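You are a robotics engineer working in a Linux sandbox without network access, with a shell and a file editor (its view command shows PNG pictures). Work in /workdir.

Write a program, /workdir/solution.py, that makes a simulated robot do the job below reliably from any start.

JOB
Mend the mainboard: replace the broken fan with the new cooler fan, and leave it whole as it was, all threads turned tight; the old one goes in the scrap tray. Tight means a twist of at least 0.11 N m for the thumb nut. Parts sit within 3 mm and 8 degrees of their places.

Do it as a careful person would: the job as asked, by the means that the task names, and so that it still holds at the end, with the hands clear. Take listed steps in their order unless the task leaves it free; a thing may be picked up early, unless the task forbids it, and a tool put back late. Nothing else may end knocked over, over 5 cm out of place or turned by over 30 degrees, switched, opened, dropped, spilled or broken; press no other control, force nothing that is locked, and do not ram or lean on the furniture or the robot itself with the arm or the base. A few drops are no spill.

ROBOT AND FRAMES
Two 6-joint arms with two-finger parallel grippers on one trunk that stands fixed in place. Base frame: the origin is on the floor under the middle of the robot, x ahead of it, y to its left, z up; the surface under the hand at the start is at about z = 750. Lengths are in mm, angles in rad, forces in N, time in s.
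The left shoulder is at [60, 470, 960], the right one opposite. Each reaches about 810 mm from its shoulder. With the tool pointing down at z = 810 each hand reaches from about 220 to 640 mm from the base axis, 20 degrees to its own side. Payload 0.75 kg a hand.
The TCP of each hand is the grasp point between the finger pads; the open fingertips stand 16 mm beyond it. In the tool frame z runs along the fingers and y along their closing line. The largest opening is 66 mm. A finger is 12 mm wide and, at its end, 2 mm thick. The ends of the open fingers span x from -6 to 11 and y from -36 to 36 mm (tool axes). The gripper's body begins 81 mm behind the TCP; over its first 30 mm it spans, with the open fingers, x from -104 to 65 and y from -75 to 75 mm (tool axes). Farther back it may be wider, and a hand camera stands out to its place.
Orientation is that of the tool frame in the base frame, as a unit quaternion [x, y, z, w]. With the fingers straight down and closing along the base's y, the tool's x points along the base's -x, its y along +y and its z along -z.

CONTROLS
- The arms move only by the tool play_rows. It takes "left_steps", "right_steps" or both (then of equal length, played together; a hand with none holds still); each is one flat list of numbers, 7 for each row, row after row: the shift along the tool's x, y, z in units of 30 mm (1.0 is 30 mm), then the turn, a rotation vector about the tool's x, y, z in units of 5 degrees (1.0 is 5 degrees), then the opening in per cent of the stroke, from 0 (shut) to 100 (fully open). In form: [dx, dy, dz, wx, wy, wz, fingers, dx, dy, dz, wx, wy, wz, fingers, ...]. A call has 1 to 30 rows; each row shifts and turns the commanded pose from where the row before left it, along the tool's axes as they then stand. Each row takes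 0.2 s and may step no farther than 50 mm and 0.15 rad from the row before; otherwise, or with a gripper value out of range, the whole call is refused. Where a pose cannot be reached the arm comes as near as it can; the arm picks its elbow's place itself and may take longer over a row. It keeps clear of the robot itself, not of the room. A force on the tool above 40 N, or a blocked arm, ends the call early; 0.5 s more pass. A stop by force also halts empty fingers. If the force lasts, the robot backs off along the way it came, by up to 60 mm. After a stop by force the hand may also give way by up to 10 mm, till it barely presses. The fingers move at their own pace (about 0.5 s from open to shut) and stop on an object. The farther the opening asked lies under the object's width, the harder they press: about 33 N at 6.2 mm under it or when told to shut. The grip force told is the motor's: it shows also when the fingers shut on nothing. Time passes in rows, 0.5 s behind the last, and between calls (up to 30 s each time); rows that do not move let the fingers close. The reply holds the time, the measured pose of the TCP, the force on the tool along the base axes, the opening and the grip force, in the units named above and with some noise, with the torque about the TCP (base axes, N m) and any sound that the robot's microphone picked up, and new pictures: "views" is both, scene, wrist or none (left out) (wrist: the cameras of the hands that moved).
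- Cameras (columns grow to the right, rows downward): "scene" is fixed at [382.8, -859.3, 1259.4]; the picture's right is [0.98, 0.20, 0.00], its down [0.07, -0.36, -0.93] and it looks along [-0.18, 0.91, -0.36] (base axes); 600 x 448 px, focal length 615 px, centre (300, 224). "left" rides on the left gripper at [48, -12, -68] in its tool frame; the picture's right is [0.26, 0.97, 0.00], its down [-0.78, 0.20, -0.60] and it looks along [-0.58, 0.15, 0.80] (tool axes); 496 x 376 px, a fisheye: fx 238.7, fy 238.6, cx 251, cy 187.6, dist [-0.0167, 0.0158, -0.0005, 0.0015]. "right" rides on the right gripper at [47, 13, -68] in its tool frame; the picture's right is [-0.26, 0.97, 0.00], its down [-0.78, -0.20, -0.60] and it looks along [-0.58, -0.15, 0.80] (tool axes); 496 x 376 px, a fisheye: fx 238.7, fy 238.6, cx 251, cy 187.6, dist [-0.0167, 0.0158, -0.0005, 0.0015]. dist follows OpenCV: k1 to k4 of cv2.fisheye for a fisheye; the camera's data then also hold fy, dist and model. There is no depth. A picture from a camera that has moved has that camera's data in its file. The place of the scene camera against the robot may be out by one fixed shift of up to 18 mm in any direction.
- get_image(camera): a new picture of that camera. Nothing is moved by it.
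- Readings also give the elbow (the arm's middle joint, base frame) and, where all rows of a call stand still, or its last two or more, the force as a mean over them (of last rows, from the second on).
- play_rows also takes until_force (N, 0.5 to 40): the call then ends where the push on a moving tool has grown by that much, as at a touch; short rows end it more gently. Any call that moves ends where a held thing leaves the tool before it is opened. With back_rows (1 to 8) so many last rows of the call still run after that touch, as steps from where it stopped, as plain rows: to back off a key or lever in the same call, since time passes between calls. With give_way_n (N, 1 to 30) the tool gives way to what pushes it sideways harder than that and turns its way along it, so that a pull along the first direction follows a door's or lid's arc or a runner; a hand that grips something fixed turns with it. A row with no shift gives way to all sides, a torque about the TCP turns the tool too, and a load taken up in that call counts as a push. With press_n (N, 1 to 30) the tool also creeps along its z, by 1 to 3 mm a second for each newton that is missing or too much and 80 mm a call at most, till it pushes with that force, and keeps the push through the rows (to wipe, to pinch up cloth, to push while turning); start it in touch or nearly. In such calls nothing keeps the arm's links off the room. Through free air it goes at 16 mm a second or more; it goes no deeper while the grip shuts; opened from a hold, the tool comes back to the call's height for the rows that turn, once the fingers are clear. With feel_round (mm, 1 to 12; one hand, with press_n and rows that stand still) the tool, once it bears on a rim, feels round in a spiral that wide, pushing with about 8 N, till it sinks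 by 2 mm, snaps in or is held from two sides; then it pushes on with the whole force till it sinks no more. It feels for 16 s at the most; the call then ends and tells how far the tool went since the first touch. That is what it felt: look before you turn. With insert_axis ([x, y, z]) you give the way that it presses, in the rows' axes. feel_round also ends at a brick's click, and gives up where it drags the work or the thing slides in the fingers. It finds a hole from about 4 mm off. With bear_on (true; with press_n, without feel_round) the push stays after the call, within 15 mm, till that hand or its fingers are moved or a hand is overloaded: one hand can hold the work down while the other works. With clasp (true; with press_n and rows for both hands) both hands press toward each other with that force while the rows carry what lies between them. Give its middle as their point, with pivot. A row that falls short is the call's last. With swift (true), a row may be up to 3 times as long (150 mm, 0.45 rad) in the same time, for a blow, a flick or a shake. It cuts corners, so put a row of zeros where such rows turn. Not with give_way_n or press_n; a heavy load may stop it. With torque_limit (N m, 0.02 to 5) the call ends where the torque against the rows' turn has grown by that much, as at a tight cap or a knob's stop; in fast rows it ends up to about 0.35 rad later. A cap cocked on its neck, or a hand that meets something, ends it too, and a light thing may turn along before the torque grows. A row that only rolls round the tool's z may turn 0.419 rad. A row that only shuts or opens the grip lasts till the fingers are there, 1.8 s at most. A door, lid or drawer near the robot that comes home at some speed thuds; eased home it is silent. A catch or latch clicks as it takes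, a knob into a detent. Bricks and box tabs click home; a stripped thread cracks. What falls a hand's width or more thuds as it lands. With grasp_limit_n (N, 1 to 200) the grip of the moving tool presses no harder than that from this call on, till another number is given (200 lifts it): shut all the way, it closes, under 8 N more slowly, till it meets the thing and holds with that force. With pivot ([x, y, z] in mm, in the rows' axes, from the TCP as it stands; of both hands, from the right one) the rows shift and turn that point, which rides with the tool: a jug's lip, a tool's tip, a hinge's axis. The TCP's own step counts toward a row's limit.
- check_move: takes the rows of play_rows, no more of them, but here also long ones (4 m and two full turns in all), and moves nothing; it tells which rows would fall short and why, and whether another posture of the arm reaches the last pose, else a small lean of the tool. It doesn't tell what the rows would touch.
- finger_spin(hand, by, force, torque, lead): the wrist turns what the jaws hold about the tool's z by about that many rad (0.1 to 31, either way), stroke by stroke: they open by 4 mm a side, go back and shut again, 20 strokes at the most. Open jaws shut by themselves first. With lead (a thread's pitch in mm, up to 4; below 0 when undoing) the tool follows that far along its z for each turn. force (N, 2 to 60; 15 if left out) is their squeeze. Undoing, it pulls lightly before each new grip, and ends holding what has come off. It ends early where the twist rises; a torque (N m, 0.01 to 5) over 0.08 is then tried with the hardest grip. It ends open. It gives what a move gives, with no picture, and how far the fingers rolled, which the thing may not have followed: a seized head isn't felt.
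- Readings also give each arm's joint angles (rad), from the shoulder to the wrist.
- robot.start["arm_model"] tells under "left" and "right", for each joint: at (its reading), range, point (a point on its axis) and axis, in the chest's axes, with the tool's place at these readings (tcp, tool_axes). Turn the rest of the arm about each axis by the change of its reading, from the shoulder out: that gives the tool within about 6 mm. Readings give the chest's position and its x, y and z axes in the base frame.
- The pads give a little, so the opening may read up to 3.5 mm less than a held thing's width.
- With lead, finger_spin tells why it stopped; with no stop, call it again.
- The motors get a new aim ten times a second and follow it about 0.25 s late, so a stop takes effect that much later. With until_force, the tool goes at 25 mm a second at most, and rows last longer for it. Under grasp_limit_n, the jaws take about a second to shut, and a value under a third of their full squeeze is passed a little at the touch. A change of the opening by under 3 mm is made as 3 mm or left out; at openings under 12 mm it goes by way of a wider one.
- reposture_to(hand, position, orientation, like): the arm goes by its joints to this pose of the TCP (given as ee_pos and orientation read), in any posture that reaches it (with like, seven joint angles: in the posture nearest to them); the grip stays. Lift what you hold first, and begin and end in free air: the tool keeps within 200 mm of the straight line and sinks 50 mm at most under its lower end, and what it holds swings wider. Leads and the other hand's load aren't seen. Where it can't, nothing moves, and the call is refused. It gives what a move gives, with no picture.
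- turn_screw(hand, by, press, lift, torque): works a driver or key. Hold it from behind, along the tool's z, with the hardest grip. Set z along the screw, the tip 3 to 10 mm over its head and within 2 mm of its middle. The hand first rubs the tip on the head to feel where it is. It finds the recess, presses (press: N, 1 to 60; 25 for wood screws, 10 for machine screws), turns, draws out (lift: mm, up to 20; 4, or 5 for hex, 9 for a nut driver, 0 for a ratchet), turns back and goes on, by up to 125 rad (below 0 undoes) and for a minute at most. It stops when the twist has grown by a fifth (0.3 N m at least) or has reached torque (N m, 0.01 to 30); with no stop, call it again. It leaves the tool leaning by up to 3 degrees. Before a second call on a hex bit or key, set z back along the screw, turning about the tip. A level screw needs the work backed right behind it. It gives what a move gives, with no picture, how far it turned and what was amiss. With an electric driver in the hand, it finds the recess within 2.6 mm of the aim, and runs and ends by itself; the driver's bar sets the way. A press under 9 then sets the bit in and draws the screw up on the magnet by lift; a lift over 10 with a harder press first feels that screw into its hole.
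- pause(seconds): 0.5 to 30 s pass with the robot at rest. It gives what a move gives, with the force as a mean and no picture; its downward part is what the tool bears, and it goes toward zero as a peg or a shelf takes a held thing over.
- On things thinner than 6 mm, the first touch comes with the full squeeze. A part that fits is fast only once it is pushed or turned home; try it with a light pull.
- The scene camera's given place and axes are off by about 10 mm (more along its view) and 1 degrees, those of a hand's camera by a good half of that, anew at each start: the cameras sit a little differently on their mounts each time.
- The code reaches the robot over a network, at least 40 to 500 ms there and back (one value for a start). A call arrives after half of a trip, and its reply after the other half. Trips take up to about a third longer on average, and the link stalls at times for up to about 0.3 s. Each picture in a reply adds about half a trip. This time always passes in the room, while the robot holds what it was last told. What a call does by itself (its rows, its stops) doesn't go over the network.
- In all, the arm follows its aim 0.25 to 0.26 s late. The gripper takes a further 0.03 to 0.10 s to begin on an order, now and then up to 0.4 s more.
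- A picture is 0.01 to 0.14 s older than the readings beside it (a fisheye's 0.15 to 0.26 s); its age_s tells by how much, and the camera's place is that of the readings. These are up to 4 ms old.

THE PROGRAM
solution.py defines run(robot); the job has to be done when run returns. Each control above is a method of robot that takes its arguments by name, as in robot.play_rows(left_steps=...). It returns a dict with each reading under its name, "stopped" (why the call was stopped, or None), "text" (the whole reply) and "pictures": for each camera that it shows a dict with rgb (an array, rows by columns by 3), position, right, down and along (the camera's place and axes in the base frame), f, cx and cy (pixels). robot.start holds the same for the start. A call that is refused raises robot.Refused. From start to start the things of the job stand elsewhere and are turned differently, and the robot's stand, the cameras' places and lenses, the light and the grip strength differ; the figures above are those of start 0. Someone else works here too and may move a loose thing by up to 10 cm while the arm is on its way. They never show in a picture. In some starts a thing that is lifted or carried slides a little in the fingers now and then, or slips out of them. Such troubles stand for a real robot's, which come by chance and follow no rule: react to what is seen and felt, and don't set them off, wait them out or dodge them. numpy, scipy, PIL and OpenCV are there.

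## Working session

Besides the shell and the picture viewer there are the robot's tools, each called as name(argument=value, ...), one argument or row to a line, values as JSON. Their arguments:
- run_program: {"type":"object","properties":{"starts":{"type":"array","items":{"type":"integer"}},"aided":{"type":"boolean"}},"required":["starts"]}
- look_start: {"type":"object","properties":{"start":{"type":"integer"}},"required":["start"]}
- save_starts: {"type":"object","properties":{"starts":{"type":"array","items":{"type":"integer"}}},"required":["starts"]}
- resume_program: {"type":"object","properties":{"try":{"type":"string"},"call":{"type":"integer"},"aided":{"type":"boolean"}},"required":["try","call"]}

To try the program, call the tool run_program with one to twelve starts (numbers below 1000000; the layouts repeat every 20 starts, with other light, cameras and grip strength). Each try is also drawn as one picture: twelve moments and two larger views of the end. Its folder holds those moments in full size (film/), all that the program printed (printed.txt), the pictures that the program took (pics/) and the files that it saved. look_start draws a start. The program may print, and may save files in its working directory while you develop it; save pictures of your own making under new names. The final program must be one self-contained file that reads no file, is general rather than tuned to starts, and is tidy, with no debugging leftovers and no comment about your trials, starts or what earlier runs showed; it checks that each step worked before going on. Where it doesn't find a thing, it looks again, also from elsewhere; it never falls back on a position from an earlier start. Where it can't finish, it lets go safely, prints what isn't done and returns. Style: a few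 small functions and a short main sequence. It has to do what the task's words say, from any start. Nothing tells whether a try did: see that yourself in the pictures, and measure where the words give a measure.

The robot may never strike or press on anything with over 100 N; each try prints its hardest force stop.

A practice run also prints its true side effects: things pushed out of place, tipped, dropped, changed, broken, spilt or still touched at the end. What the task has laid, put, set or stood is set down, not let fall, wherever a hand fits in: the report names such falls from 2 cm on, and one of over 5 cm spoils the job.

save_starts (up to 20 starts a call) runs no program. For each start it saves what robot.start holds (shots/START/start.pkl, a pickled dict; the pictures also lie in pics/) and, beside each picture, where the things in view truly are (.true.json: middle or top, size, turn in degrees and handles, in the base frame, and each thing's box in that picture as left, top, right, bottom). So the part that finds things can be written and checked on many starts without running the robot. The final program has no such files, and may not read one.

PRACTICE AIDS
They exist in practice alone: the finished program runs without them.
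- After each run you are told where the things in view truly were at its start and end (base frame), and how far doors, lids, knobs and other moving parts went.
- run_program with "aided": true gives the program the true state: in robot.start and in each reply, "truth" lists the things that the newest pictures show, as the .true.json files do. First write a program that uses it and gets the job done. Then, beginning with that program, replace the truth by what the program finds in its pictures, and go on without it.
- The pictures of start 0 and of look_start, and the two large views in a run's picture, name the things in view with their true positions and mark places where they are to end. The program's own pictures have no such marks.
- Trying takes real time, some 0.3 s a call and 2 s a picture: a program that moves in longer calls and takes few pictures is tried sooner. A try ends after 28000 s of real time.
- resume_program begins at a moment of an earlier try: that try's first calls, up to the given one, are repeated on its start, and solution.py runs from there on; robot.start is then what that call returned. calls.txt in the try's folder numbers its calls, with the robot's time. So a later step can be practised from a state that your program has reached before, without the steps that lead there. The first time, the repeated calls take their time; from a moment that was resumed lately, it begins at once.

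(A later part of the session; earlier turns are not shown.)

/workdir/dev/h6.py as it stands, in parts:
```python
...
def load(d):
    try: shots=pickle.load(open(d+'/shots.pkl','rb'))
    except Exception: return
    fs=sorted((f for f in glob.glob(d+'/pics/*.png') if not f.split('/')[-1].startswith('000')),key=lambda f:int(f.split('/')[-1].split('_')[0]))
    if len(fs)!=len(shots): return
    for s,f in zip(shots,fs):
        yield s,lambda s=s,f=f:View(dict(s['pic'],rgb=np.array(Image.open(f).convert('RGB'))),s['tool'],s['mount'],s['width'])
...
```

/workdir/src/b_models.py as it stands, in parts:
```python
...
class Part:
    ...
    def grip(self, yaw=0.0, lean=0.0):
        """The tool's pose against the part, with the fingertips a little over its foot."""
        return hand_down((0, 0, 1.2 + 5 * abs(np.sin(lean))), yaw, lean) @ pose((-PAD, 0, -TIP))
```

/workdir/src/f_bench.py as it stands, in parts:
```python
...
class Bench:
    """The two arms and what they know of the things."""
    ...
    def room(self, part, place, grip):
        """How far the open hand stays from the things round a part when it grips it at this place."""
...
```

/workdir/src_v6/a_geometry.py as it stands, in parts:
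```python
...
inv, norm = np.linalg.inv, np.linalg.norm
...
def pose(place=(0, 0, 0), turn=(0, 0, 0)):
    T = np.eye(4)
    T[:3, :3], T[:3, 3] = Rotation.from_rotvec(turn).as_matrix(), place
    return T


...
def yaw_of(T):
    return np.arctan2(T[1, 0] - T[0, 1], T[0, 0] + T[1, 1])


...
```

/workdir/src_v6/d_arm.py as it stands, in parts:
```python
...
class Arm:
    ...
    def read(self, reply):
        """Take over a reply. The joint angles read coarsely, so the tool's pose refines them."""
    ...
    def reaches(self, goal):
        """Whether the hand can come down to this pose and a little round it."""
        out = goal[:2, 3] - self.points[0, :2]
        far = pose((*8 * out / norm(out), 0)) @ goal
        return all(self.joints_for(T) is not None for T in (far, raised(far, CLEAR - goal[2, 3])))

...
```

```bash
cd /workdir && cat src/c_vision.py src/d_arm.py src/e_calibrate.py
```

```text
# ---------------------------------------------------------------- seeing

GOOD_FIT = .7  # share of an outline on the picture's edges that leaves no doubt


class View:
    """A picture of a hand's camera, with the hand's pose at the time."""

    def __init__(self, picture, tool, mount, width):
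        self.lens, self.image = picture, picture["rgb"].astype("f4")
        self.tool, self.camera, self.width = tool, tool @ mount, width
        self.to_camera = inv(self.camera)
        rows, columns = np.indices(self.image.shape[:2])
        dark_rim = np.hypot(columns - picture["cx"], rows - picture["cy"]) > 240
        self.whole = (~dark_rim).astype("u1")
        self.clear = self.without([apply(tool, finger) for finger in fingers(width)], self.whole, 3)

    def pixels(self, points):
        return project(self.lens, apply(self.to_camera, points))

    def without(self, bodies, clear=None, margin=2):
        """Mask of the picture less what these convex bodies hide."""
        clear = (self.clear if clear is None else clear).copy()
        for body in bodies:
            hull = cv2.convexHull(self.pixels(body).round().astype("i4"))
            cv2.fillConvexPoly(clear, hull, 0)
            cv2.polylines(clear, [hull], True, 0, 2 * margin + 1)
        return clear

    def plan(self, centre, half, z, grain, hidden=()):
        """The plane at height z as seen from above: its points, colours and where it shows."""
        steps = np.arange(-half, half + grain / 2, grain)
        points = np.stack(np.meshgrid(centre[0] + steps, centre[1] + steps, [z], indexing="ij"), -1)[:, :, 0]
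        uv = self.pixels(points)
        return points, sample(self.image, uv), sample(self.without(hidden), uv) > 0

    def edges(self, T, shape, reach, clear):
        """Outline points of a shape at T, and the picture's edges next to them."""
        eye = apply(inv(T), self.camera[:3, 3])
        front = ((eye[:2] - shape[:, :2]) * shape[:, 2:4]).sum(1) > 0
        P = np.c_[shape[:, :2], np.where(front, shape[:, 4], shape[:, 5])]
        shape, P = shape[~np.isnan(P[:, 2])], P[~np.isnan(P[:, 2])]
        uv = self.pixels(apply(T, P))
        along = self.pixels(apply(T, P + shape[:, [3, 2, 2]] * (-.1, .1, 0))) - uv
        along /= norm(along, axis=1, keepdims=True)
        across = along[:, ::-1] * (-1, 1)
        s = np.arange(-reach - 3, reach + 3.1, .5)
        line = uv[:, None] + s[:, None] * across[:, None]
        colours = sum(sample(self.image, line + k * along[:, None]) for k in (-1, 0, 1)) / 3
        slope = -2 * gaussian_filter1d(colours, 1.4, axis=1, order=1)
        lines = shape[:, 9] > 0
        slope[lines] = -6 * gaussian_filter1d(colours[lines], 2, axis=1, order=2)
        tint = shape[:, None, 6:9]
        e = np.where(tint.any(2), (slope * tint).sum(2), norm(slope, axis=2))
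        peak = (e > np.roll(e, 1, 1)) & (e >= np.roll(e, -1, 1)) & (abs(s) <= reach)
        score = peak * e * np.exp(-.5 * (s / reach) ** 2)
        i, j = np.arange(len(P)), score.argmax(1)
        a, b, c = e[i, j - 1], e[i, j], e[i, j + 1]
        shift = s[j] + .25 * (a - c) / np.minimum(a - 2 * b + c, -1e-6)
        shown = sample(clear, uv[:, None])[:, 0] > 0
        found = shown & (score[i, j] > 2.5)
        return P[found], (uv + shift[:, None] * across)[found], across[found], shown

    def fit(self, guess, shape, spread, reaches, clear, in_view):
        """Pose at which the shape's outline lies on the picture's edges, and the share of it that does.

        The share counts against what shows of the outline, but against `in_view` of it at least."""
        x, firmness = np.zeros(6), np.diag(1 / np.square(spread))
        nudges = np.array([.05] * 3 + [5e-4] * 3)
        for reach in reaches:
            P, uv, across, shown = self.edges(guess @ pose(x[:3], x[3:]), shape, reach, clear)

            def miss(x):
                return ((self.pixels(apply(guess @ pose(x[:3], x[3:]), P)) - uv) * across).sum(1)

            start, first = x, miss(x)
            J = np.stack([miss(x + d) - first for d in np.diag(nudges)], 1) / nudges
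            for width in np.geomspace(reach / 1.5, reach / 5, 6):
                r = first + J @ (x - start)
                w = 1 / (1 + (r / width) ** 2) ** 2 / (reach / 3) ** 2
                x = x - np.linalg.solve(J.T @ (w[:, None] * J) + firmness, J.T @ (w * r) + firmness @ x)
        return guess @ pose(x[:3], x[3:]), (abs(miss(x)) < .7).sum() / max(shown.sum(), in_view * len(shown))


def project(lens, P):
    """Where points of a fisheye camera's frame show in its picture."""
    r = np.hypot(P[..., 0], P[..., 1]) + 1e-9
    angle = np.arctan2(r, P[..., 2])
    scale = angle * np.polyval([*lens["dist"][::-1], 1], angle ** 2) / r
    return P[..., :2] * scale[..., None] * (lens["f"], lens["fy"]) + (lens["cx"], lens["cy"])


def finger_misfit(views):
    """A function of the camera's mount: by how many pixels it misses the fingers, which are dark in all views."""
    grey = np.max([view.image for view in views], (0, 3))
    grey = cv2.resize(grey, None, fx=3, fy=3, interpolation=cv2.INTER_CUBIC)
    dark = grey < .9 * np.percentile(grey[300:900, 300:1200], [10, 70]).mean()
    outside = (distance_transform_edt(~dark) - distance_transform_edt(dark) + dark - .5) / 3
    outline = np.vstack(fingers(views[-1].width, FINGER_OUTLINE))

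    def misfit(mount):
        uv = project(views[-1].lens, apply(inv(mount), outline))
        return map_coordinates(outside, 3 * uv.T[::-1] + 1, order=1, mode="nearest")
    return misfit


def sample(image, uv):
    return cv2.remap(image, uv[..., 0].astype("f4"), uv[..., 1].astype("f4"), cv2.INTER_LINEAR)


def largest_patch(points, mask):
    """Middle, side lengths and turn of the rectangle round the largest patch of a mask."""
    mask = cv2.morphologyEx(mask.astype("u1"), cv2.MORPH_CLOSE, np.ones((9, 9)))
    count, labels, stats, _ = cv2.connectedComponentsWithStats(mask)
    if count < 2:
        return (0, 0), (0, 0), 0
    middle, sides, degrees = cv2.minAreaRect(points[labels == 1 + stats[1:, 4].argmax()][:, :2].astype("f4"))
    return middle, sides, np.radians((degrees + 45) % 90 - 45)


def fit_board(view, guess, hidden=(), tries=5, least=GOOD_FIT):
    """The pose near a guess at which the board fits the picture best, or None."""
    heat_sink, stack = block(31, 1, 18, 47.6), block(28, 8, 47, 118)
    best, best_share = None, least
    for attempt in range(tries):
        T = guess @ pose(*DICE.normal(size=(2, 3)) * [[4, 4, 10], [.07, .07, .04]]) if attempt else guess
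        for reaches in ((14, 10, 7, 5, 3), (3, 2, 1.5)):
            clear = view.without([apply(T, heat_sink), apply(T, stack), *hidden])
            T, share = view.fit(T, BOARD, [15, 15, 15, .1, .1, .1], reaches, clear, .25)
        if share > best_share:
            best, best_share = T, share
        if best_share > GOOD_FIT:
            break
    log('  board', best_share, attempt, None if best is None else show(inv(guess) @ best))
    return best


def search_board(view):
    """The board's pose from the largest green patch of the picture, or None."""
    points, colours, shown = view.plan(view.tool[:2, 3], 400, TABLE + 17, 2)
    red, green, blue = np.moveaxis(colours, 2, 0)
    middle, sides, yaw = largest_patch(points, shown & (green > 1.25 * red + 5) & (green > 1.1 * blue))
    for quarter in (0, 1, -1, 2) if min(sides) > 100 else ():
        board = fit_board(view, upright(*middle, TABLE, yaw + quarter * np.pi / 2), tries=40)
        if board is not None:
            return board
    return None


def search_tray(view, near, hidden=()):
    """The tray's pose, where its square takes in the most yellow and the least else, or None."""
    points, colours, shown = view.plan(near, 300, TABLE + 18, 3, hidden)
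    red, green, blue = np.moveaxis(colours, 2, 0)
    yellow = (blue < .45 * red) & (green > .65 * red) & (green < 1.05 * red) & (red > 50)
    votes = (shown * (2 * yellow - 1)).astype("f4")
    yaws, spots = np.radians(np.arange(-45, 45, 5)), np.arange(-96, 97, 3)
    squares = [(spots[:, None] + 1j * spots) * np.exp(-1j * yaw) for yaw in yaws]
    squares = [(np.maximum(abs(s.real), abs(s.imag)) < TRAY[0]).astype("f4") for s in squares]
    scores = np.array([cv2.filter2D(votes, -1, square / square.sum()) for square in squares])
    k, i, j = np.unravel_index(scores.argmax(), scores.shape)
    log('  tray', scores.max(), points[i, j], np.degrees(yaws[k]))
    return upright(*points[i, j, :2], TABLE, yaws[k]) if scores.max() > (.15 if hidden else .4) else None


def has_colour(view, part, T, spots=None):
    """Whether the top of a part at T shows in the part's colour, at these spots or round its middle."""
    spots = disc(0, 0, part.hue_radius, 0, 0)[:, :2] if spots is None else spots
    points = apply(T, [(x, y, part.height) for x, y in spots])
    colour = np.median(sample(view.image, view.pixels(points)[None]), 1, keepdims=True)
    hue, saturation, _ = cv2.cvtColor(colour, cv2.COLOR_RGB2HSV)[0, 0]
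    if part.hues is None:
        return saturation < .3
    return saturation > .15 and (hue - part.hues[0]) % 360 < part.hues[1] - part.hues[0]


def fit_part(view, part, guesses, spread, tries=1, least=.4, possible=lambda T: True):
    """The pose near one of the guesses at which a part fits the picture best, or None."""
    best, best_share = None, least
    for attempt in range(tries):
        for guess in guesses:
            T = guess @ pose(*np.reshape(DICE.normal(size=6) * spread, (2, 3))) if attempt else guess
            T, share = view.fit(T, part.shape, spread, (6, 4, 3, 2, 1.5), view.whole, .9)
            if share > best_share and has_colour(view, part, T) and possible(T):
                best, best_share = T, share
        if best_share > GOOD_FIT:
            break
    log('  fit', part.name, best_share, attempt, None if best is None else show(inv(guesses[0]) @ best))
    return best


def likely_places(view, part, near, reach):
    """Poses of a part lying about as high as `near` at which its outline matches the picture, the best first."""
    points, colours, shown = view.plan(near[:2, 3], reach + 35, near[2, 3] + part.height, 1)
    slope = (cv2.Sobel(colours, -1, 0, 1) + 1j * cv2.Sobel(colours, -1, 1, 0)) / 8
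    field = shown * (slope ** 2).sum(2) / ((abs(slope) ** 2).sum(2) + 40)
    yaws = yaw_of(near) + np.radians([0] if part.round else np.arange(-45, 45, 5))
    scores = []
    for yaw in yaws:
        spot, normal = (part.shape[:, :4].copy().view(complex) * np.exp(1j * yaw)).T
        stencil = np.zeros((71, 71), complex)
        np.add.at(stencil, (35 + spot.real.round().astype(int), 35 + spot.imag.round().astype(int)), normal ** 2)
        scores.append(sum(cv2.filter2D(f(field).astype("f4"), -1, f(stencil).astype("f4")) for f in (np.real, np.imag)))
    score, turn = np.max(scores, 0) / len(part.shape), np.argmax(scores, 0)
    peaks = np.argwhere((score == cv2.dilate(score, np.ones((15, 15)))) & (score > .3))
    log('  peaks', np.sort(score[tuple(peaks.T)])[::-1][:3])
    return [upright(*points[i, j, :2], near[2, 3], yaws[turn[i, j]])
            for i, j in sorted(peaks, key=lambda peak: -score[tuple(peak)])[:20]]


def bare_spots(view, wish, radius):
    """Points of the bench with this much bare wood round them; roomy ones near the wished one first."""
    points, colours, shown = view.plan(wish, 280, TABLE, 2)
    red, green, blue = np.moveaxis(cv2.blur(colours, (3, 3)) + 1, 2, 0)
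    warmth = red / blue - 1
    wood = shown & (warmth > .1) & (warmth < 1.4) & (green < 1.02 * red) & (green > .62 * red)
    if wood.any():
        wood &= (red > .6 * np.median(red[wood])) & (warmth > .35 * np.median(warmth[wood]))
    room = 2 * cv2.distanceTransform(np.pad(wood, 1).astype("u1"), cv2.DIST_L2, 5)[1:-1:4, 1:-1:4]
    spots, room = points[::4, ::4][room > radius, :2], room[room > radius]
    return spots[np.argsort(norm(spots - wish, axis=1) - 5 * np.minimum(room, radius + 14))]


# ---------------------------------------------------------------- the arms

JOINTS = [0, 1, 3, 4, 5, 6]
STROKE = 66.0
CLEAR = TABLE + 155  # height of the TCP on its way
BENT = .38  # least reading of the elbow; straighter than that the arm is hard to steer
FRICTION = np.array([2.0, 11.0, 8.0, 3.5, 5.0, 2.5]) / 1000  # how far a joint trails its aim, rad


class Arm:
    """One arm. Its poses are true ones: readings set right by the joint offsets that calibrate() finds."""

    def __init__(self, robot, side):
        self.robot, self.side = robot, side
        model, chest = robot.start["arm_model"][side], np.array(robot.start["chest position"])
        self.zero, self.range, points, axes = (np.array(model[k])[JOINTS] for k in ("at", "range", "point", "axis"))
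        self.points, self.axes = points + chest, axes / norm(axes, axis=1, keepdims=True)
        self.rest = pose(chest + model["tcp"], turn_of(np.array(model["tool_axes"]).T))
        self.handed = np.sign(self.axes[5] @ self.rest[:3, 2])
        self.points[5], self.axes[5] = self.rest[:3, 3], self.handed * self.rest[:3, 2]
        self.offsets = np.zeros(6)
        self.read(robot.start)
        lens = robot.start["pictures"][side]
        self.mount = inv(self.tool) @ pose(lens["position"], turn_of(np.c_[lens["right"], lens["down"], lens["along"]]))
        self.aim, self.sag, self.way, self.opening = self.q.copy(), np.zeros(6), np.zeros(6), STROKE
        self.load, self.held = None, None  # the part in the fingers, and its pose in the tool frame

    def chain(self, q):
        """Tool pose at these joint angles, and its Jacobian."""
        T, lines = np.eye(4), []
        for point, axis, angle in zip(self.points, self.axes, q - self.zero):
            lines.append((apply(T, point), T[:3, :3] @ axis))
            step = pose(turn=axis * angle)
            step[:3, 3] = point - step[:3, :3] @ point
            T = T @ step
        T, (points, axes) = T @ self.rest, np.swapaxes(lines, 0, 1)
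        return T, np.c_[np.cross(axes, T[:3, 3] - points), axes].T

    def solve(self, goal, q):
        """Joint angles near q that give this pose, or None."""
        for _ in range(30):
            T, J = self.chain(q)
            error = np.r_[goal[:3, 3] - T[:3, 3], turn_of(goal @ inv(T))]
            if norm(error[:3]) < .01 and norm(error[3:]) < 1e-4:
                return q
            step = np.linalg.solve(J, error)
            q = q + step * min(1, .4 / abs(step).max())
        return None

    def joints_for(self, goal, spare=.07):
        """Readings at which the tool is at this pose with some travel to spare in each joint, or None."""
        heading = np.arctan2(*(goal[:2, 3] - self.points[0, :2])[::-1]) * self.axes[0, 2]
        q = np.array([heading, .3, 1.5, 0, 1.3, 0])
        q[5] = self.handed * yaw_of(inv(self.chain(q)[0]) @ goal)
        q = self.solve(goal, q)
        if q is None:
            return None
        q = (q - self.offsets + np.pi) % (2 * np.pi) - np.pi
        return q if min(*(q - self.range[:, 0]), *(self.range[:, 1] - q), q[2] - BENT) > .05 + spare else None

    def joints_at(self, goal):
        q = self.joints_for(goal, spare=0.0)
        if q is None:
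            raise Mishap(f"the {self.side} hand cannot reach {goal[:3, 3].round()}")
        return q

    def read(self, reply):
        """Take over a reply. The joint angles read coarsely, so the tool's pose refines them."""
        q = np.array(reply[self.side + "_joint angles"])[JOINTS]
        T, J = self.chain(q)
        told = pose(reply[self.side + "_ee_pos"], Rotation.from_quat(reply[self.side + "_orientation"]).as_rotvec())
        weights = np.array([8, 8, 8, 1600, 1600, 1600])
        error = weights * np.r_[told[:3, 3] - T[:3, 3], turn_of(told @ inv(T))]
        J = weights[:, None] * J
        self.q = q + np.linalg.solve(J.T @ J + 1800 ** 2 * np.eye(6), J.T @ error)
        self.width, self.force = reply[self.side + "_gripper_width"], np.array(reply[self.side + "_contact_force"])
        self.reply = reply
        return reply

    @property
    def tool(self):
        return self.chain(self.q + self.offsets)[0]

    def play(self, aims, openings=None, **options):
        """Lead the joints through these aims, a row or more for each."""
        path, rows = [self.aim], []
        for aim, self.opening in zip(aims, openings or [self.opening] * len(aims)):
            step = inv(self.chain(path[-1])[0]) @ self.chain(aim)[0]
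            limit = .14 if (aim != path[-1])[:5].any() else .41
            count = int(max(norm(step[:3, 3]) / 45, norm(turn_of(step)) / limit, abs(aim - path[-1]).max() / .41)) + 1
            for q in np.linspace(path[-1], aim, count + 1)[1:]:
                step = inv(self.chain(path[-1])[0]) @ self.chain(q)[0]
                rows.append([*step[:3, 3] / 30, *np.degrees(turn_of(step)) / 5, 100 * self.opening / STROKE])
                path.append(q)
        for first in range(0, len(rows), 30):
            steps = {self.side + "_steps": np.round(rows[first:first + 30], 6).ravel().tolist()}
            self.read(self.robot.play_rows(**steps, **options))
            self.aim = path[min(first + 30, len(rows))]
            stopped = self.reply["stopped"]
            if stopped or "out of reach" in self.reply["text"]:
                self.aim, self.way = self.q + (0 if stopped else self.sag), np.zeros(6)
                raise Mishap(stopped or f"the {self.side} arm fell short")
        if self.load and not self.grips(self.load):
            raise Mishap(f"the {self.load.name} has slipped")

    def grips(self, part):
        return abs(self.width + 1 - 2 * part.half) < 3

    def move(self, goal, pace=30.0, touching=False):
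        """Go to a pose in a straight line, `pace` mm a row, leading each joint by its sag and friction."""
        end, start, before = self.joints_at(goal), self.tool, self.q
        swing = abs(end - self.q)
        turning = swing[[0, 3, 5]].sum() + swing[[1, 2, 4]].max()
        count = int(max(norm(goal[:3, 3] - start[:3, 3]) / pace, turning / .1)) + 1
        aims, last = [], self.q
        for share in np.arange(1, count + 1) / count:
            q = self.q + share * (end - self.q) + self.offsets
            T = self.chain(q)[0]
            T[:3, 3] = start[:3, 3] + share * (goal[:3, 3] - start[:3, 3])
            straight = self.solve(T, q)
            q = (q if straight is None else straight) - self.offsets
            moving = abs(q - last) > 4e-4
            self.way, last = np.where(moving, np.sign(q - last), self.way), np.where(moving, q, last)
            aims.append(q + self.sag + FRICTION * self.way)
        self.play(aims + aims[-1:])
        if not touching:
            slid = (self.q - before) * self.way > .002
            self.sag = np.clip(self.sag + .7 * slid * (self.aim - self.q - FRICTION * self.way - self.sag), -.06, .06)

    def settle(self, goal, within=1.0, pace=30.0):
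        """Go to a pose and make up for what the soft joints leave, unless the hand comes to bear just short of it."""
        self.move(goal, pace)
        end = self.joints_at(goal)
        for _ in range(12):
            T, J = self.chain(self.q + self.offsets)
            left = norm(T[:3, 3] - goal[:3, 3])
            if left < (3 if self.force[2] > 10 else within) and norm(turn_of(inv(T) @ goal)) < within / 50:
                break
            if norm(self.force) > 25:
                raise Mishap(f"something is in the {self.side} hand's way")
            error = end - self.q
            error *= abs(error) * np.maximum(norm(J[:3], axis=0), 60) > .5 * within
            way = np.where(error != 0, np.sign(error), self.way)
            self.play([self.aim + .7 * error + .6 * FRICTION * (way - self.way)] * 2)
            self.way = way
        log('  settled', _, (self.tool - goal)[:3, 3], self.force)

    def touch_down(self, start, most):
        """Sink from this pose in small steps till the hand bears on something."""
        least = np.inf
        for depth in np.arange(1.5, most + 1, 1.5):
            self.move(raised(start, -depth), touching=True)
            force, lag = self.force[2], self.tool[2, 3] - start[2, 3] + depth
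            log('  sink', depth, lag, force)
            least = min(least, force)
            if force > least + (5 if lag > 2 else 12):
                return

    def travel(self, goal):
        """Go to a pose, over the top of the stack if it is more than a step aside."""
        if apart(self.tool, goal) > 15 or norm(turn_of(inv(self.tool) @ goal)) > .4:
            for T in (self.tool, goal):
                if T[2, 3] < CLEAR - 8:
                    self.move(raised(T, CLEAR - T[2, 3]))
        self.move(goal)

    def reaches(self, goal):
        """Whether the hand can come down to this pose and a little round it."""
        out = goal[:2, 3] - self.points[0, :2]
        far = pose((*8 * out / norm(out), 0)) @ goal
        return all(self.joints_for(T) is not None for T in (far, raised(far, CLEAR - goal[2, 3])))

    def eased(self, roll=None):
        """The aim that leaves no pull on the joints, so that they stay put; with the wrist turned to `roll`."""
        aim = self.aim - FRICTION * self.way
        self.way = np.zeros(6)
        return aim if roll is None else np.r_[aim[:5], roll]

    def jaws(self, opening):
        aim = self.eased()
        self.play([aim, aim], [self.opening, opening])

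    def let_go(self, opening):
        """Stop pressing and open the fingers."""
        self.load, self.way = None, np.zeros(6)
        self.play([self.q + self.sag] * 3, [self.opening, self.opening, opening])

    def look(self):
        self.play([self.eased()], views="wrist")
        return View(self.reply["pictures"][self.side], self.tool, self.mount, self.width)

    def calibrate(self, sights, board, nominal):
        """Joint offsets, camera mount and board pose from sights (readings, view, board as seen in it)."""
        def unpack(x):
            place = upright(*board[:2, 3], TABLE, yaw_of(board)) @ upright(*x[12:])
            return x[:6], pose(x[6:9]) @ nominal @ pose(turn=x[9:12]), place

        def misfit(x):
            offsets, mount, place = unpack(x)
            errors = [inv(place) @ self.chain(q + offsets)[0] @ mount @ view.to_camera @ seen
                      for q, view, seen in sights]
            errors = [np.r_[E[:3, 3], 150 * turn_of(E)] / .3 for E in errors]
            return np.hstack([*errors, weight * off_fingers(mount), x / spread])

        off_fingers, weight = finger_misfit([view for _, view, _ in sights]), 1.5 * (len(sights) > 4)
        spread = np.array([.001, .01, .01, .08, .02, .05, 7, 3, 7, .01, .01, .01, 99, 99, 1, 1])
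        best = least_squares(misfit, np.zeros(16), x_scale=spread, loss="soft_l1", f_scale=2)
        self.offsets, self.mount, board = unpack(best.x)
        log('  calibration', np.degrees(self.offsets), best.x[6:9], np.median(abs(best.fun[:-58])), best.fun[:-58].std(), best.fun[-58:-16].std())
        return board


# ---------------------------------------------------------------- getting to know the arms

HOME = {"left": hand_down((230, 290, 1010), -.4), "right": hand_down((330, -500, 1000))}
SIGHTS = ((0, 0, 0), (0, .4, 0), (0, 0, 1.2), (0, 0, 2.4), (-1, .35, .3), (1, .35, -.3), (0, 0, -2.4), (0, 0, -1.2))


def headroom(T):
    """Whether the hand keeps clear of the lamp and the shelf at the far left of the bench."""
    return (apply(T, [(0, 0, -80), (-150, 0, -110)]) @ (1, .5, 0)).max() < 500


def look_at(arm, target, distance, swing=0.0, lean=0.0, roll=0.0):
    """A view of the target from a pose within reach, or None."""
    heading = np.arctan2(*(target[:2] - arm.points[0, :2])[::-1])
    for more in np.arange(0, 1.01, .1):
        T = upright(*target, heading) @ pose(turn=(0, -more, 0)) @ hand_down((0, 0, 0), swing, lean * (1 - .6 * more))
        T = T @ pose(turn=(0, 0, roll)) @ pose(-arm.mount[:3, 3] - (distance + 230 * more) * np.array([-.25, 0, .97]))
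        if T[2, 3] > CLEAR + 5 and headroom(T) and arm.joints_for(T) is not None:
            arm.travel(T)
            return arm.look()
    return None


def find_board(arm):
    """Look for the board from several places."""
    for x, y in ((340, -200), (430, -300), (290, -150), (380, -130), (320, -400)):
        arm.travel(hand_down((x, y, 1010), lean=-.25))
        view = arm.look()
        board = search_board(view)
        if board is not None:
            return view, board
    raise Mishap("the mainboard is not to be seen")


def calibrate(arm, board, sights):
    """Look at the board from all round to learn the arm's errors. Returns the board's pose."""
    nominal = arm.mount
    for sight in SIGHTS:
        if sights:
            board = arm.calibrate(sights, board, nominal)
        view = look_at(arm, apply(board, (0, 0, 20)), 225, *sight)
        if view is not None:
            seen = fit_board(view, board, tries=20, least=.55)  # glare may hide a third of it from afar
            seen = search_board(view) if seen is None else seen
            if seen is not None:
                sights.append((arm.q, view, seen))
    if len(sights) < 5:
        raise Mishap(f"the {arm.side} hand's camera cannot make out the mainboard")
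    return arm.calibrate(sights, board, nominal)


def align(arms, boards):
    """Find the offsets of the shoulders at which both arms have the board at one place. Returns that place."""
    def turned(angles):
        return [upright(*arm.points[0], angle) @ pose(-arm.points[0]) @ board
                for arm, board, angle in zip(arms, boards, angles)]

    def misfit(angles):
        A, B = turned(angles)
        return np.r_[(A - B)[:2, 3], 100 * yaw_of(inv(A) @ B)]

    angles = least_squares(misfit, [0, 0]).x
    log('aligned', np.degrees(angles), misfit(angles), show(turned(angles)[0]))
    for arm, angle in zip(arms, angles):
        arm.offsets[0] += angle * arm.axes[0, 2]
    return turned(angles)[0]
```

```bash
cd /workdir && diff -r src_v6 src; cat dev/exp_double.py; cat dev/dbg.py; ls runs | tail -15
```

```text
diff -r src_v6/b_models.py src/b_models.py
60a61
> RIM = [(-24.5, side * y) for side in (1, -1) for y in range(8, 17)]  # of a plate; shows while another is held over it
90a92
>         self.margin = .5 if height < 10 else 3.0  # how much higher than elsewhere a plate is gripped on the stack
diff -r src_v6/c_vision.py src/c_vision.py
167,170c167,171
< def has_colour(view, part, T):
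<     """Whether the top of a part at T shows in the part's colour."""
<     ring = apply(T, disc(0, 0, part.hue_radius, 0, part.height)[:, [0, 1, 5]])
<     colour = np.median(sample(view.image, view.pixels(ring)[None]), 1, keepdims=True)
---
> def has_colour(view, part, T, spots=None):
>     """Whether the top of a part at T shows in the part's colour, at these spots or round its middle."""
>     spots = disc(0, 0, part.hue_radius, 0, 0)[:, :2] if spots is None else spots
>     points = apply(T, [(x, y, part.height) for x, y in spots])
>     colour = np.median(sample(view.image, view.pixels(points)[None]), 1, keepdims=True)
diff -r src_v6/f_bench.py src/f_bench.py
58c58,59
<             free = all(apart(T, place) > 13 or abs(T - place)[2, 3] > (35 if part.round else 6) for place in taken)
---
>             free = all(apart(T, top) > 13 or abs(raised(T, part.height) - top)[2, 3] > (35 if part.round else 5)
>                        for top in tops)
61,62c62,63
<         taken = [place for other, place in self.others(part) if other.hues == part.hues]
<         taken += [self.board @ part.seat] * part.threaded  # a nut on its stud is not to be pulled
---
>         tops = [raised(place, other.height) for other, place in self.others(part) if other.half == part.half]
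>         tops += [raised(self.board @ part.seat, part.height)] * part.threaded  # a nut on its stud is not to be pulled
86c87,89
<         """Make sure that a part's place is known, looking further and further round its last one."""
---
>         """Make sure that a part's place is known, looking further and further round its last one.
> 
>         Searches take turns: near by for a part lying anyhow, and farther afield for one flat on the bench."""
90c93,94
<             part.lose(part.place @ pose(DICE.normal(size=3) * 15))
---
>             part.astray = not part.astray
>             part.place = upright(*part.place[:2, 3] + 15 * DICE.normal(size=2), self.board[2, 3], yaw_of(part.place))
diff -r src_v6/g_handling.py src/g_handling.py
19a20
>     return view
69c70,73
<     (shut_on if part.round else shut_on_plate)(arm, part, place, part.grip())
---
>     if part.round:
>         shut_on(arm, part, place, part.grip())
>     else:
>         shut_on_plate(arm, part, place, raised(part.grip(), part.margin))
71,72c75,90
<     arm.move(arm.tool @ arm.held @ pose((0, 0, bench.board[2, 3] + STUD_TOP + 10 - place[2, 3])) @ inv(arm.held), 4)
<     see_load_and_board(bench, arm)
---
>     lift = bench.board[2, 3] + STUD_TOP + (10 if part.round else 5) - place[2, 3]
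>     arm.move(arm.tool @ arm.held @ pose((0, 0, lift)) @ inv(arm.held), 4)
>     view = see_load_and_board(bench, arm)
>     if not part.round and part.margin < 2:
>         check_lifted_alone(bench, arm, part, view)
> 
> 
> def check_lifted_alone(bench, arm, part, view):
>     """See that the plate under a lifted one has stayed on its seat. If not, put both back, to grip higher next time."""
>     under = bench.covers[bench.covers.index(part) - 1]
>     if not has_colour(view, under, bench.board @ under.seat, RIM):
>         part.margin += 1.2
>         slide_on(bench, arm, part)
>         part.seated = True
>         arm.let_go(part.opening)
>         raise Mishap(f"the {under.name} has come up with the {part.name}")
_plate = shut_on_plate
DEEP = {'grille': -2.0, 'dust filter': -2.0}
def shut_on_plate(arm, part, place, grip):
    if part.name in DEEP:
        shut_on(arm, part, raised(place, DEEP.pop(part.name) - part.margin), grip)
        arm.held = inv(arm.tool) @ place
    else:
        _plate(arm, part, place, grip)
if open('/workdir/dev/mode.txt').read().strip() == 'blind':
    check_lifted_alone = lambda *a: None
    DEEP = {'grille': -1.6}
import pickle, time, os, sys, re
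np.set_printoptions(precision=2, suppress=True, linewidth=200)
_LOG = open('log.txt', 'w'); CALLS = [0]; NOW = [0.]; SHOTS = []
def show(T): return np.r_[T[:3, 3], np.degrees(turn_of(T))]
def log(*a):
    print('%4d' % NOW[0], *[round(float(x), 2) if isinstance(x, (float, np.floating)) else x for x in a], file=_LOG, flush=True)
def truth(reply, *names):
    return [(t['name'], t.get('centre', t.get('top')), t.get('yaw'), t.get('tilt')) for t in reply.get('truth', []) if not names or any(n in t['name'] for n in names)]
def words(r):
    return ' | '.join(l for l in r['text'].splitlines() if not l.startswith(('left_', 'right_', 'chest', 't:', 'truth', 'left joints', 'right joints')))[:600]
def checkpoint(bench, step, part):
    log('=====', step.__name__, part.name, 'call', CALLS[0])
    keep = [(A, A.__dict__.pop('robot'), A.__dict__.pop('reply')) for A in (bench.left, bench.right)]
    plain = lambda o: {k: v for k, v in o.__dict__.items() if k != 'load'}
    parts = [bench.old_fan, bench.new_fan, *bench.covers]
    pickle.dump(dict(left=plain(bench.left), right=plain(bench.right), board=bench.board, tray=bench.tray, parts=[(p.seated, p.place, p.found) for p in parts], step=step.__name__, part=parts.index(part), t=NOW[0]), open('cp%04d.pkl' % CALLS[0], 'wb'))
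    for A, r, reply in keep: A.robot, A.reply = r, reply
_read, _look, _run = Arm.read, Arm.look, run
def read(self, reply):
    if reply is not self.robot.start:
        CALLS[0] += 1; NOW[0] = reply['t']
        if re.sub(r"stops so far[^|]*", "", words(reply)).strip(): log('WORDS', words(reply))
    return _read(self, reply)
def look(self):
    v = _look(self)
    fr = sys._getframe(1)
    SHOTS.append(dict(tag=fr.f_code.co_name + '<' + fr.f_back.f_code.co_name, call=CALLS[0], side=self.side, pic={k: x for k, x in v.lens.items() if k != 'rgb'}, tool=v.tool, mount=self.mount, width=self.width, truth=self.reply.get('truth'), load=self.load and self.load.name, held=self.held))
    log('look', SHOTS[-1]['tag'], CALLS[0])
    return v
Arm.read, Arm.look = read, look
def run(robot):
    try: _run(robot)
    finally: pickle.dump(SHOTS, open('shots.pkl', 'wb'))
def restore(robot):
    import glob, re
    first = robot.start
    best = None
    for path in open('/workdir/dev/resume.txt').read().split():
        d = pickle.load(open(path, 'rb'))
        if abs(d['t'] - first['t']) < 3 and norm((d['right']['aim'] - np.array(first['right_joint angles'])[JOINTS])) < .08: break
    else: raise Exception('no checkpoint')
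    n = re.search(r'start(\d+)', path).group(1)
    class Shim:
        start = pickle.load(open(f'/workdir/shots/{n}/start.pkl', 'rb'))
    bench = Bench(Shim)
    CALLS[0] = int(re.search(r'cp(\d+)', path).group(1))
    for A in (bench.left, bench.right):
        A.__dict__.update(d[A.side]); A.robot = robot; _read(A, first)
    bench.board, bench.tray = d['board'], d['tray']
    parts = [bench.old_fan, bench.new_fan, *bench.covers]
    for p, s in zip(parts, d['parts']): p.seated, p.place, p.found = s
    return bench, d['step'], parts[d['part']]
def run(robot):
    try:
        if robot.start['t'] < 5: _run(robot)
        else:
            bench, name, part = restore(robot)
            todo = steps_of(bench)
            i = [k for k, (s, p) in enumerate(todo) if s.__name__ == name and p is part][0]
            for step, part in todo[i:i + int(os.environ.get('NSTEPS', open('/workdir/dev/nsteps.txt').read()))]: persist(bench, step, part)
    finally: pickle.dump(SHOTS, open('shots.pkl', 'wb'))
053_start89
053_start90
053_start91
053_start92
053_start93
053_start94
053_start95
053_start96
053_start97
053_start98
053_start99
054_start95
056_start95
057_start95
058_start70
```

```bash
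cd /workdir && cp dev/final_d.py solution.py && ls runs/057_start95 runs/057_start95/* | head -60; grep -n -i "MISHAP\|seen\|dropped\|=====" runs/057_start95/*/log.txt runs/057_start95/log.txt 2>/dev/null | head -60; cat dev/common.py | head -40
```

```text
runs/057_start95/calls.txt
runs/057_start95/cp0262.pkl
runs/057_start95/cp0296.pkl
runs/057_start95/cp0325.pkl
runs/057_start95/cp0331.pkl
runs/057_start95/cp0337.pkl
runs/057_start95/cp0349.pkl
runs/057_start95/cp0355.pkl
runs/057_start95/cp0367.pkl
runs/057_start95/cp0379.pkl
runs/057_start95/cp0385.pkl
runs/057_start95/cp0387.pkl
runs/057_start95/cp0436.pkl
runs/057_start95/cp0461.pkl
runs/057_start95/cp0497.pkl
runs/057_start95/film.png
runs/057_start95/log.txt
runs/057_start95/printed.txt
runs/057_start95/shots.pkl
runs/057_start95/solution.py

runs/057_start95:
calls.txt
cp0262.pkl
cp0296.pkl
cp0325.pkl
cp0331.pkl
cp0337.pkl
cp0349.pkl
cp0355.pkl
cp0367.pkl
cp0379.pkl
cp0385.pkl
cp0387.pkl
cp0436.pkl
cp0461.pkl
cp0497.pkl
film
film.png
log.txt
pics
printed.txt
shots.pkl
solution.py

runs/057_start95/film:
00_514s.png
01_542s.png
02_601s.png
03_634s.png
04_670s.png
05_743s.png
06_782s.png
07_867s.png
08_914s.png
09_963s.png
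10_1075s.png
11_1123s.png

runs/057_start95/pics:
runs/057_start95/log.txt:1:   0 ===== lay_aside grille call 262
runs/057_start95/log.txt:30: 555 MISHAP the dust filter has come up with the grille call 291
runs/057_start95/log.txt:33: 564 ===== lay_aside grille call 296
runs/057_start95/log.txt:59: 606 MISHAP stopped in row 8 (right hand): the held thing left the tool; the commanded pose is now the measured one call 321
runs/057_start95/log.txt:60: 607 dropped grille [ 345.73 -381.27  904.03   -6.21  179.57    0.93]
runs/057_start95/log.txt:63: 614 ===== lay_aside grille call 325
runs/057_start95/log.txt:82: 620 seen grille [ 338.9  -347.74  769.55  -13.54   11.07   33.64] True
runs/057_start95/log.txt:83: 620 MISHAP there is no way to move the grille to a free place call 327
runs/057_start95/log.txt:86: 634 ===== lay_aside grille call 331
runs/057_start95/log.txt:105: 641 seen grille [ 339.85 -347.82  774.64  -14.76   13.05   32.08] True
runs/057_start95/log.txt:106: 641 MISHAP there is no way to move the grille to a free place call 333
runs/057_start95/log.txt:109: 656 ===== lay_aside grille call 337
runs/057_start95/log.txt:182: 691 seen grille [ 339.6  -349.69  775.11  -15.86    2.08   31.99] True
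runs/057_start95/log.txt:183: 691 MISHAP there is no way to move the grille to a free place call 345
runs/057_start95/log.txt:186: 705 ===== lay_aside grille call 349
runs/057_start95/log.txt:205: 712 seen grille [ 338.86 -348.74  777.76  -16.57    4.05   31.18] True
runs/057_start95/log.txt:206: 712 MISHAP there is no way to move the grille to a free place call 351
runs/057_start95/log.txt:209: 727 ===== lay_aside grille call 355
runs/057_start95/log.txt:282: 762 seen grille [ 339.42 -349.89  775.09  -16.1     2.57   32.32] True
runs/057_start95/log.txt:283: 762 MISHAP there is no way to move the grille to a free place call 363
runs/057_start95/log.txt:286: 777 ===== lay_aside grille call 367
runs/057_start95/log.txt:305: 783 seen grille [ 300.97 -289.54  834.41   -3.34   -0.9     2.38] True
runs/057_start95/log.txt:326: 798 MISHAP the grille is not where it was call 373
runs/057_start95/log.txt:333: 812 ===== lay_aside grille call 379
runs/057_start95/log.txt:352: 816 seen grille [ 337.95 -348.82  778.09  -15.4     4.77   31.31] True
runs/057_start95/log.txt:353: 816 MISHAP there is no way to move the grille to a free place call 381
runs/057_start95/log.txt:356: 829 ===== lay_aside grille call 385
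runs/057_start95/log.txt:375: 835 seen grille [ 336.66 -350.28  776.19  -17.42   14.78   32.66] True
runs/057_start95/log.txt:376: 835 MISHAP there is no way to move the grille to a free place call 387
runs/057_start95/log.txt:377: 835 ===== lay_aside dust filter call 387
runs/057_start95/log.txt:410: 898 MISHAP the air duct has come up with the dust filter call 431
runs/057_start95/log.txt:413: 908 ===== lay_aside dust filter call 436
runs/057_start95/log.txt:443: 950 seen dust filter [ 374.8  -444.84  749.74    0.      0.      2.9 ] False
runs/057_start95/log.txt:444: 950 ===== lay_aside air duct call 461
runs/057_start95/log.txt:475:1005 seen air duct [ 289.33 -532.66  749.23    0.      0.      2.87] False
runs/057_start95/log.txt:476:1005 ===== scrap broken fan call 497
runs/057_start95/log.txt:509:1065 seen broken fan [302.58  -9.77 749.29   0.     0.     2.4 ] False
runs/057_start95/log.txt:513:1082 seen broken fan [302.08 -10.62 750.2    0.     0.     3.45] False
runs/057_start95/log.txt:517:1085 seen broken fan [302.32 -10.19 750.55   0.     0.     3.49] False
runs/057_start95/log.txt:539:1122 seen broken fan [314.28 108.9  754.49   0.     0.     3.55] False
def start_up(robot, left=False):
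    R, L = Arm(robot, 'right'), Arm(robot, 'left')
    L.move(HOME['left'])
    view, seen = find_board(R)
    board = calibrate(R, upright(*seen[:2, 3], TABLE, yaw_of(seen)), [(R.q, view.to_camera @ seen)])
    return R, L, board
def save(name, board, *arms, **more):
    pickle.dump(dict(board=board, more=more, **{A.side: {k: getattr(A, k) for k in ('offsets', 'mount', 'aim', 'sag', 'way', 'opening')} for A in arms}), open(name + '.pkl', 'wb'))
    log('saved', name, 't', arms[0].reply['t'])
def restore(robot, pattern):
    import glob, re
    first = robot.start
    log(list(first))
    for path in glob.glob(pattern):
        d = pickle.load(open(path, 'rb'))
        if norm((d['right']['aim'] - np.array(first['right_joint angles'])[JOINTS])) < .05: break
    else: raise Exception('no checkpoint')
    n = re.search(r'start(\d+)', path).group(1)
    class Shim:
        start = pickle.load(open(f'/workdir/shots/{n}/start.pkl', 'rb'))
    arms = [Arm(Shim, s) for s in ('right', 'left')]
    for A in arms:
        A.__dict__.update(d[A.side]); A.read(first); A.robot = robot
    return arms[0], arms[1], d['board']
SHOTS = []
def shot(A, tag, **more):
    v = A.look()
    SHOTS.append(dict(tag=tag, pic=v.lens, tool=v.tool, mount=A.mount, width=A.width, truth=A.reply.get('truth'), **more))
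    return v
def dump(): pickle.dump(SHOTS, open('shots.pkl', 'wb'))
def run(robot):
    try: main(robot)
    finally: dump()
```

```bash
cd /workdir && cat dev/lib.py | head -30; cat > dev/x1.py <<'E'
import sys,pickle,glob,re
sys.path.insert(0,'/workdir/dev')
src=''.join(open(p).read() for p in sorted(glob.glob('/workdir/src/[a-y]_*.py')))
src=''.join(l for l in src.splitlines(True) if not re.match(r'\s*(log|checkpoint)\(',l))
exec(src)
np.set_printoptions(precision=1,suppress=True,linewidth=200)
class Shim: start=pickle.load(open('/workdir/shots/95/start.pkl','rb'))
d=pickle.load(open('/workdir/runs/057_start95/cp0337.pkl','rb'))
bench=Bench(Shim)
for A in (bench.left,bench.right): A.__dict__.update(d[A.side])
bench.board=d['board'];bench.tray=d['tray']
parts=[bench.old_fan,bench.new_fan,*bench.covers]
for p,s in zip(parts,d['parts']): p.seated,p.place,p.found=s
g=bench.covers[2]
print(bench.board[:3,3],np.degrees(yaw_of(bench.board)))
for pl in ([339.6,-349.69,775.11,-15.86,2.08,31.99],[338.86,-348.74,777.76,-16.57,4.05,31.18],[338.9,-347.74,769.55,-13.54,11.07,33.64]):
    place=pose(pl[:3],np.radians(pl[3:]))
    print('in board',(inv(bench.board)@place)[:3,3])
    for yaw in (0,90,-90,180):
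        print(yaw,[(round(bench.room(g,place,g.grip(np.radians(yaw),lean)),1),int(bench.right.reaches(place@g.grip(np.radians(yaw),lean)))) for lean in (-.6,-.4,-.2,0,.2,.4,.6)])
E
python3 dev/x1.py
```

```text
import sys,pickle,glob,os,time
exec(''.join(open(p).read() for p in sorted(glob.glob('/workdir/src/[a-y]_*.py'))))
np.set_printoptions(precision=2,suppress=True,linewidth=200)
def show(T): return np.r_[T[:3, 3], np.degrees(turn_of(T))]
def log(*a): pass
def shots(run): return pickle.load(open(f'/workdir/runs/{run}/shots.pkl','rb'))
def view(s): return View(s['pic'],s['tool'],s['mount'],s['width'])
def crop(v,c,h,k,marks=()):
    M=np.array([[k,0,k*(h-c[0])],[0,k,k*(h-c[1])]],float)
    im=cv2.warpAffine(v.lens['rgb'],M,(2*h*k,2*h*k),flags=cv2.INTER_CUBIC)
    for uv,col in marks:
        for u in uv: cv2.circle(im,tuple(np.round(M@np.r_[u,1]).astype(int).tolist()),1,col,-1)
    return im
def sheet(ims,cols,out='/workdir/v/z.png'):
    ims=list(ims)+[ims[0]*0]*(-len(ims)%cols)
    cv2.imwrite(out,np.vstack([np.hstack(ims[i:i+cols]) for i in range(0,len(ims),cols)])[...,::-1])
def label(im,t): cv2.putText(im,t,(3,14),0,.45,(255,0,255),1);return im
from PIL import Image
def shots(run):
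    ss=pickle.load(open(f'/workdir/runs/{run}/shots.pkl','rb'))
    fs=sorted([f for f in glob.glob(f'/workdir/runs/{run}/pics/*.png') if not os.path.basename(f).startswith('000_')],key=lambda f:int(os.path.basename(f).split('_')[0]))
    if ss and 'rgb' not in ss[0]['pic']:
        if len(fs)!=len(ss): print('count',len(fs),len(ss))
        for s,f in zip(ss[::-1],fs[::-1]): s['file']=f
    return ss
def view(s):
    pic=dict(s['pic'])
    if 'rgb' not in pic: pic['rgb']=np.array(Image.open(s['file']).convert('RGB'))
    return View(pic,s['tool'],s['mount'],s['width'])
def tr(s,name): return [t for t in s['truth'] or [] if t['name']==name]
[ 304.  -285.7  750.6] 3.18790171020238
in board [ 32.  -65.9  24.5]
0 [(0, 1), (np.float64(-25.9), 1), (np.float64(-18.7), 1), (np.float64(-12.0), 1), (np.float64(-12.6), 1), (np.float64(-22.4), 1), (np.float64(-17.1), 1)]
90 [(0, 1), (0, 1), (np.float64(-23.7), 1), (np.float64(-11.9), 1), (np.float64(-2.0), 1), (np.float64(0.0), 1), (np.float64(0.5), 1)]
-90 [(np.float64(0.5), 1), (np.float64(-9.0), 1), (np.float64(-22.5), 1), (np.float64(-20.1), 1), (np.float64(-22.8), 1), (np.float64(-28.8), 1), (np.float64(-25.7), 1)]
180 [(0, 1), (0, 1), (0, 0), (np.float64(-10.7), 0), (np.float64(-16.0), 0), (np.float64(-23.4), 0), (np.float64(-10.8), 0)]
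in board [ 31.3 -64.9  27.2]
0 [(0, 1), (np.float64(-23.9), 1), (np.float64(-21.4), 1), (np.float64(-13.9), 1), (np.float64(-10.1), 1), (np.float64(-20.3), 1), (np.float64(-19.9), 1)]
90 [(0, 1), (0, 1), (np.float64(-20.8), 1), (np.float64(-9.9), 1), (np.float64(-0.1), 1), (np.float64(0.8), 1), (np.float64(0.0), 1)]
-90 [(np.float64(1.1), 1), (np.float64(-7.0), 1), (np.float64(-20.4), 1), (np.float64(-17.4), 1), (np.float64(-21.1), 1), (np.float64(-27.1), 1), (np.float64(-23.6), 1)]
180 [(0, 1), (0, 1), (0, 0), (np.float64(-11.1), 0), (np.float64(-18.8), 0), (np.float64(-21.3), 0), (np.float64(-8.7), 0)]
in board [ 31.4 -63.9  19. ]
0 [(0, 1), (0, 1), (np.float64(-20.2), 1), (np.float64(-12.4), 1), (np.float64(-12.1), 1), (np.float64(-13.3), 1), (np.float64(-18.6), 1)]
90 [(0, 1), (np.float64(-11.9), 1), (np.float64(-18.7), 1), (np.float64(-9.8), 1), (np.float64(-8.8), 1), (np.float64(-5.7), 1), (np.float64(-1.7), 1)]
-90 [(np.float64(-6.1), 1), (np.float64(-4.4), 1), (np.float64(-15.8), 1), (np.float64(-18.6), 1), (np.float64(-14.6), 1), (np.float64(-22.4), 1), (np.float64(-24.1), 1)]
180 [(0, 0), (0, 0), (np.float64(-14.2), 0), (np.float64(-11.8), 0), (np.float64(-17.5), 0), (np.float64(-14.3), 0), (np.float64(-6.5), 0)]
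```

```bash
cd /workdir && cat dev/p1.py; ls runs/057_start95/pics | head -80 | tr '\n' ' '; sed -n 60,84p runs/057_start95/log.txt
```

```text
import sys,glob,os,cv2,numpy as np
ims=[]
for a in sys.argv[2:]:
    run,n=a.split(':')
    fs=sorted(glob.glob(f'/workdir/runs/{run}/pics/*_*.png'),key=lambda f:int(os.path.basename(f).split('_')[0]))
    f=fs[int(n)] if n.startswith('-') else [f for f in fs if int(os.path.basename(f).split('_')[0])==int(n)][0]
    im=cv2.resize(cv2.imread(f)[20:280,90:410],None,fx=1.5,fy=1.5,interpolation=cv2.INTER_CUBIC)
    cv2.putText(im,run+' '+os.path.basename(f),(3,14),0,.5,(255,0,255),1);ims.append(im)
c=int(sys.argv[1]);ims+=[ims[0]*0]*(-len(ims)%c)
cv2.imwrite('/workdir/v/z.png',np.vstack([np.hstack(ims[i:i+c]) for i in range(0,len(ims),c)]))
307_right.json 307_right.png 310_right.json 310_right.png 312_right.json 312_right.png 318_right.json 318_right.png 320_right.json 320_right.png 342_right.json 342_right.png 345_right.json 345_right.png 347_right.json 347_right.png 352_right.json 352_right.png 356_right.json 356_right.png 364_right.json 364_right.png 367_right.json 367_right.png 373_right.json 373_right.png 375_right.json 375_right.png 380_right.json 380_right.png 382_right.json 382_right.png 386_right.json 386_right.png 388_right.json 388_right.png 391_right.json 391_right.png 393_right.json 393_right.png 395_right.json 395_right.png 399_right.json 399_right.png 402_right.json 402_right.png 406_right.json 406_right.png 408_right.json 408_right.png 410_right.json 410_right.png 413_right.json 413_right.png 415_right.json 415_right.png 419_right.json 419_right.png 422_right.json 422_right.png 424_right.json 424_right.png 426_right.json 426_right.png 430_right.json 430_right.png 432_right.json 432_right.png 434_right.json 434_right.png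 439_right.json 439_right.png 441_right.json 441_right.png 443_right.json 443_right.png 445_right.json 445_right.png 459_right.json 459_right.png  607 dropped grille [ 345.73 -381.27  904.03   -6.21  179.57    0.93]
 614 look find_board<recover 325
 614   board 0.92 0 [ 0.03 -1.99  0.53 -0.33 -0.06  1.01]
 614 ===== lay_aside grille call 325
 620 look look_at<views_round 327
 620   peaks [0.4]
 620   peaks [0.39 0.34]
 620   peaks [0.42]
 620   peaks [0.37 0.35 0.33]
 620   peaks [0.38 0.35 0.35]
 620   peaks [0.41 0.36 0.34]
 620   peaks [0.43 0.42 0.33]
 620   peaks [0.44 0.43 0.32]
 620   peaks [0.46 0.31]
 620   peaks [0.65 0.31]
 620   peaks [0.85 0.36 0.31]
 620   peaks [0.63 0.32 0.31]
 620   peaks [0.48]
 620   peaks [0.49 0.44 0.35]
 620   peaks [0.44 0.43]
 620   peaks [0.4  0.38 0.3 ]
 620   fit grille 0.71 0 [  -2.86   33.8  -115.46  -13.19   11.42   30.47]
 620 seen grille [ 338.9  -347.74  769.55  -13.54   11.07   33.64] True
 620 MISHAP there is no way to move the grille to a free place call 327
 634 look find_board<recover 331
```

```bash
cd /workdir && python3 dev/p1.py 2 057_start95:342 057_start95:345 057_start95:347 057_start95:352; grep -n "look" runs/057_start95/log.txt | sed -n 1,30p
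```

```text
2: 520 look look_at<free_places 265
4: 525 look see_on_studs<take_from_stack 267
10: 535 look see_load_and_board<take_from_stack 273
14: 537 look see_load_and_board<line_up 275
31: 564 look find_board<recover 296
34: 571 look look_at<free_places 298
36: 576 look see_on_studs<take_from_stack 300
42: 583 look shut_on_plate<shut_on_plate 305
47: 588 look shut_on_plate<shut_on_plate 309
52: 598 look shut_on_plate<shut_on_plate 317
55: 602 look see_load_and_board<take_from_stack 319
61: 614 look find_board<recover 325
64: 620 look look_at<views_round 327
84: 634 look find_board<recover 331
87: 641 look look_at<views_round 333
107: 656 look find_board<recover 337
110: 662 look look_at<views_round 339
128: 671 look look_at<views_round 341
146: 681 look look_at<views_round 343
164: 691 look look_at<views_round 345
184: 705 look find_board<recover 349
187: 712 look look_at<views_round 351
207: 727 look find_board<recover 355
210: 733 look look_at<views_round 357
228: 743 look look_at<views_round 359
246: 753 look look_at<views_round 361
264: 762 look look_at<views_round 363
284: 777 look find_board<recover 367
287: 783 look look_at<views_round 369
306: 792 look look_at<free_places 371
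```

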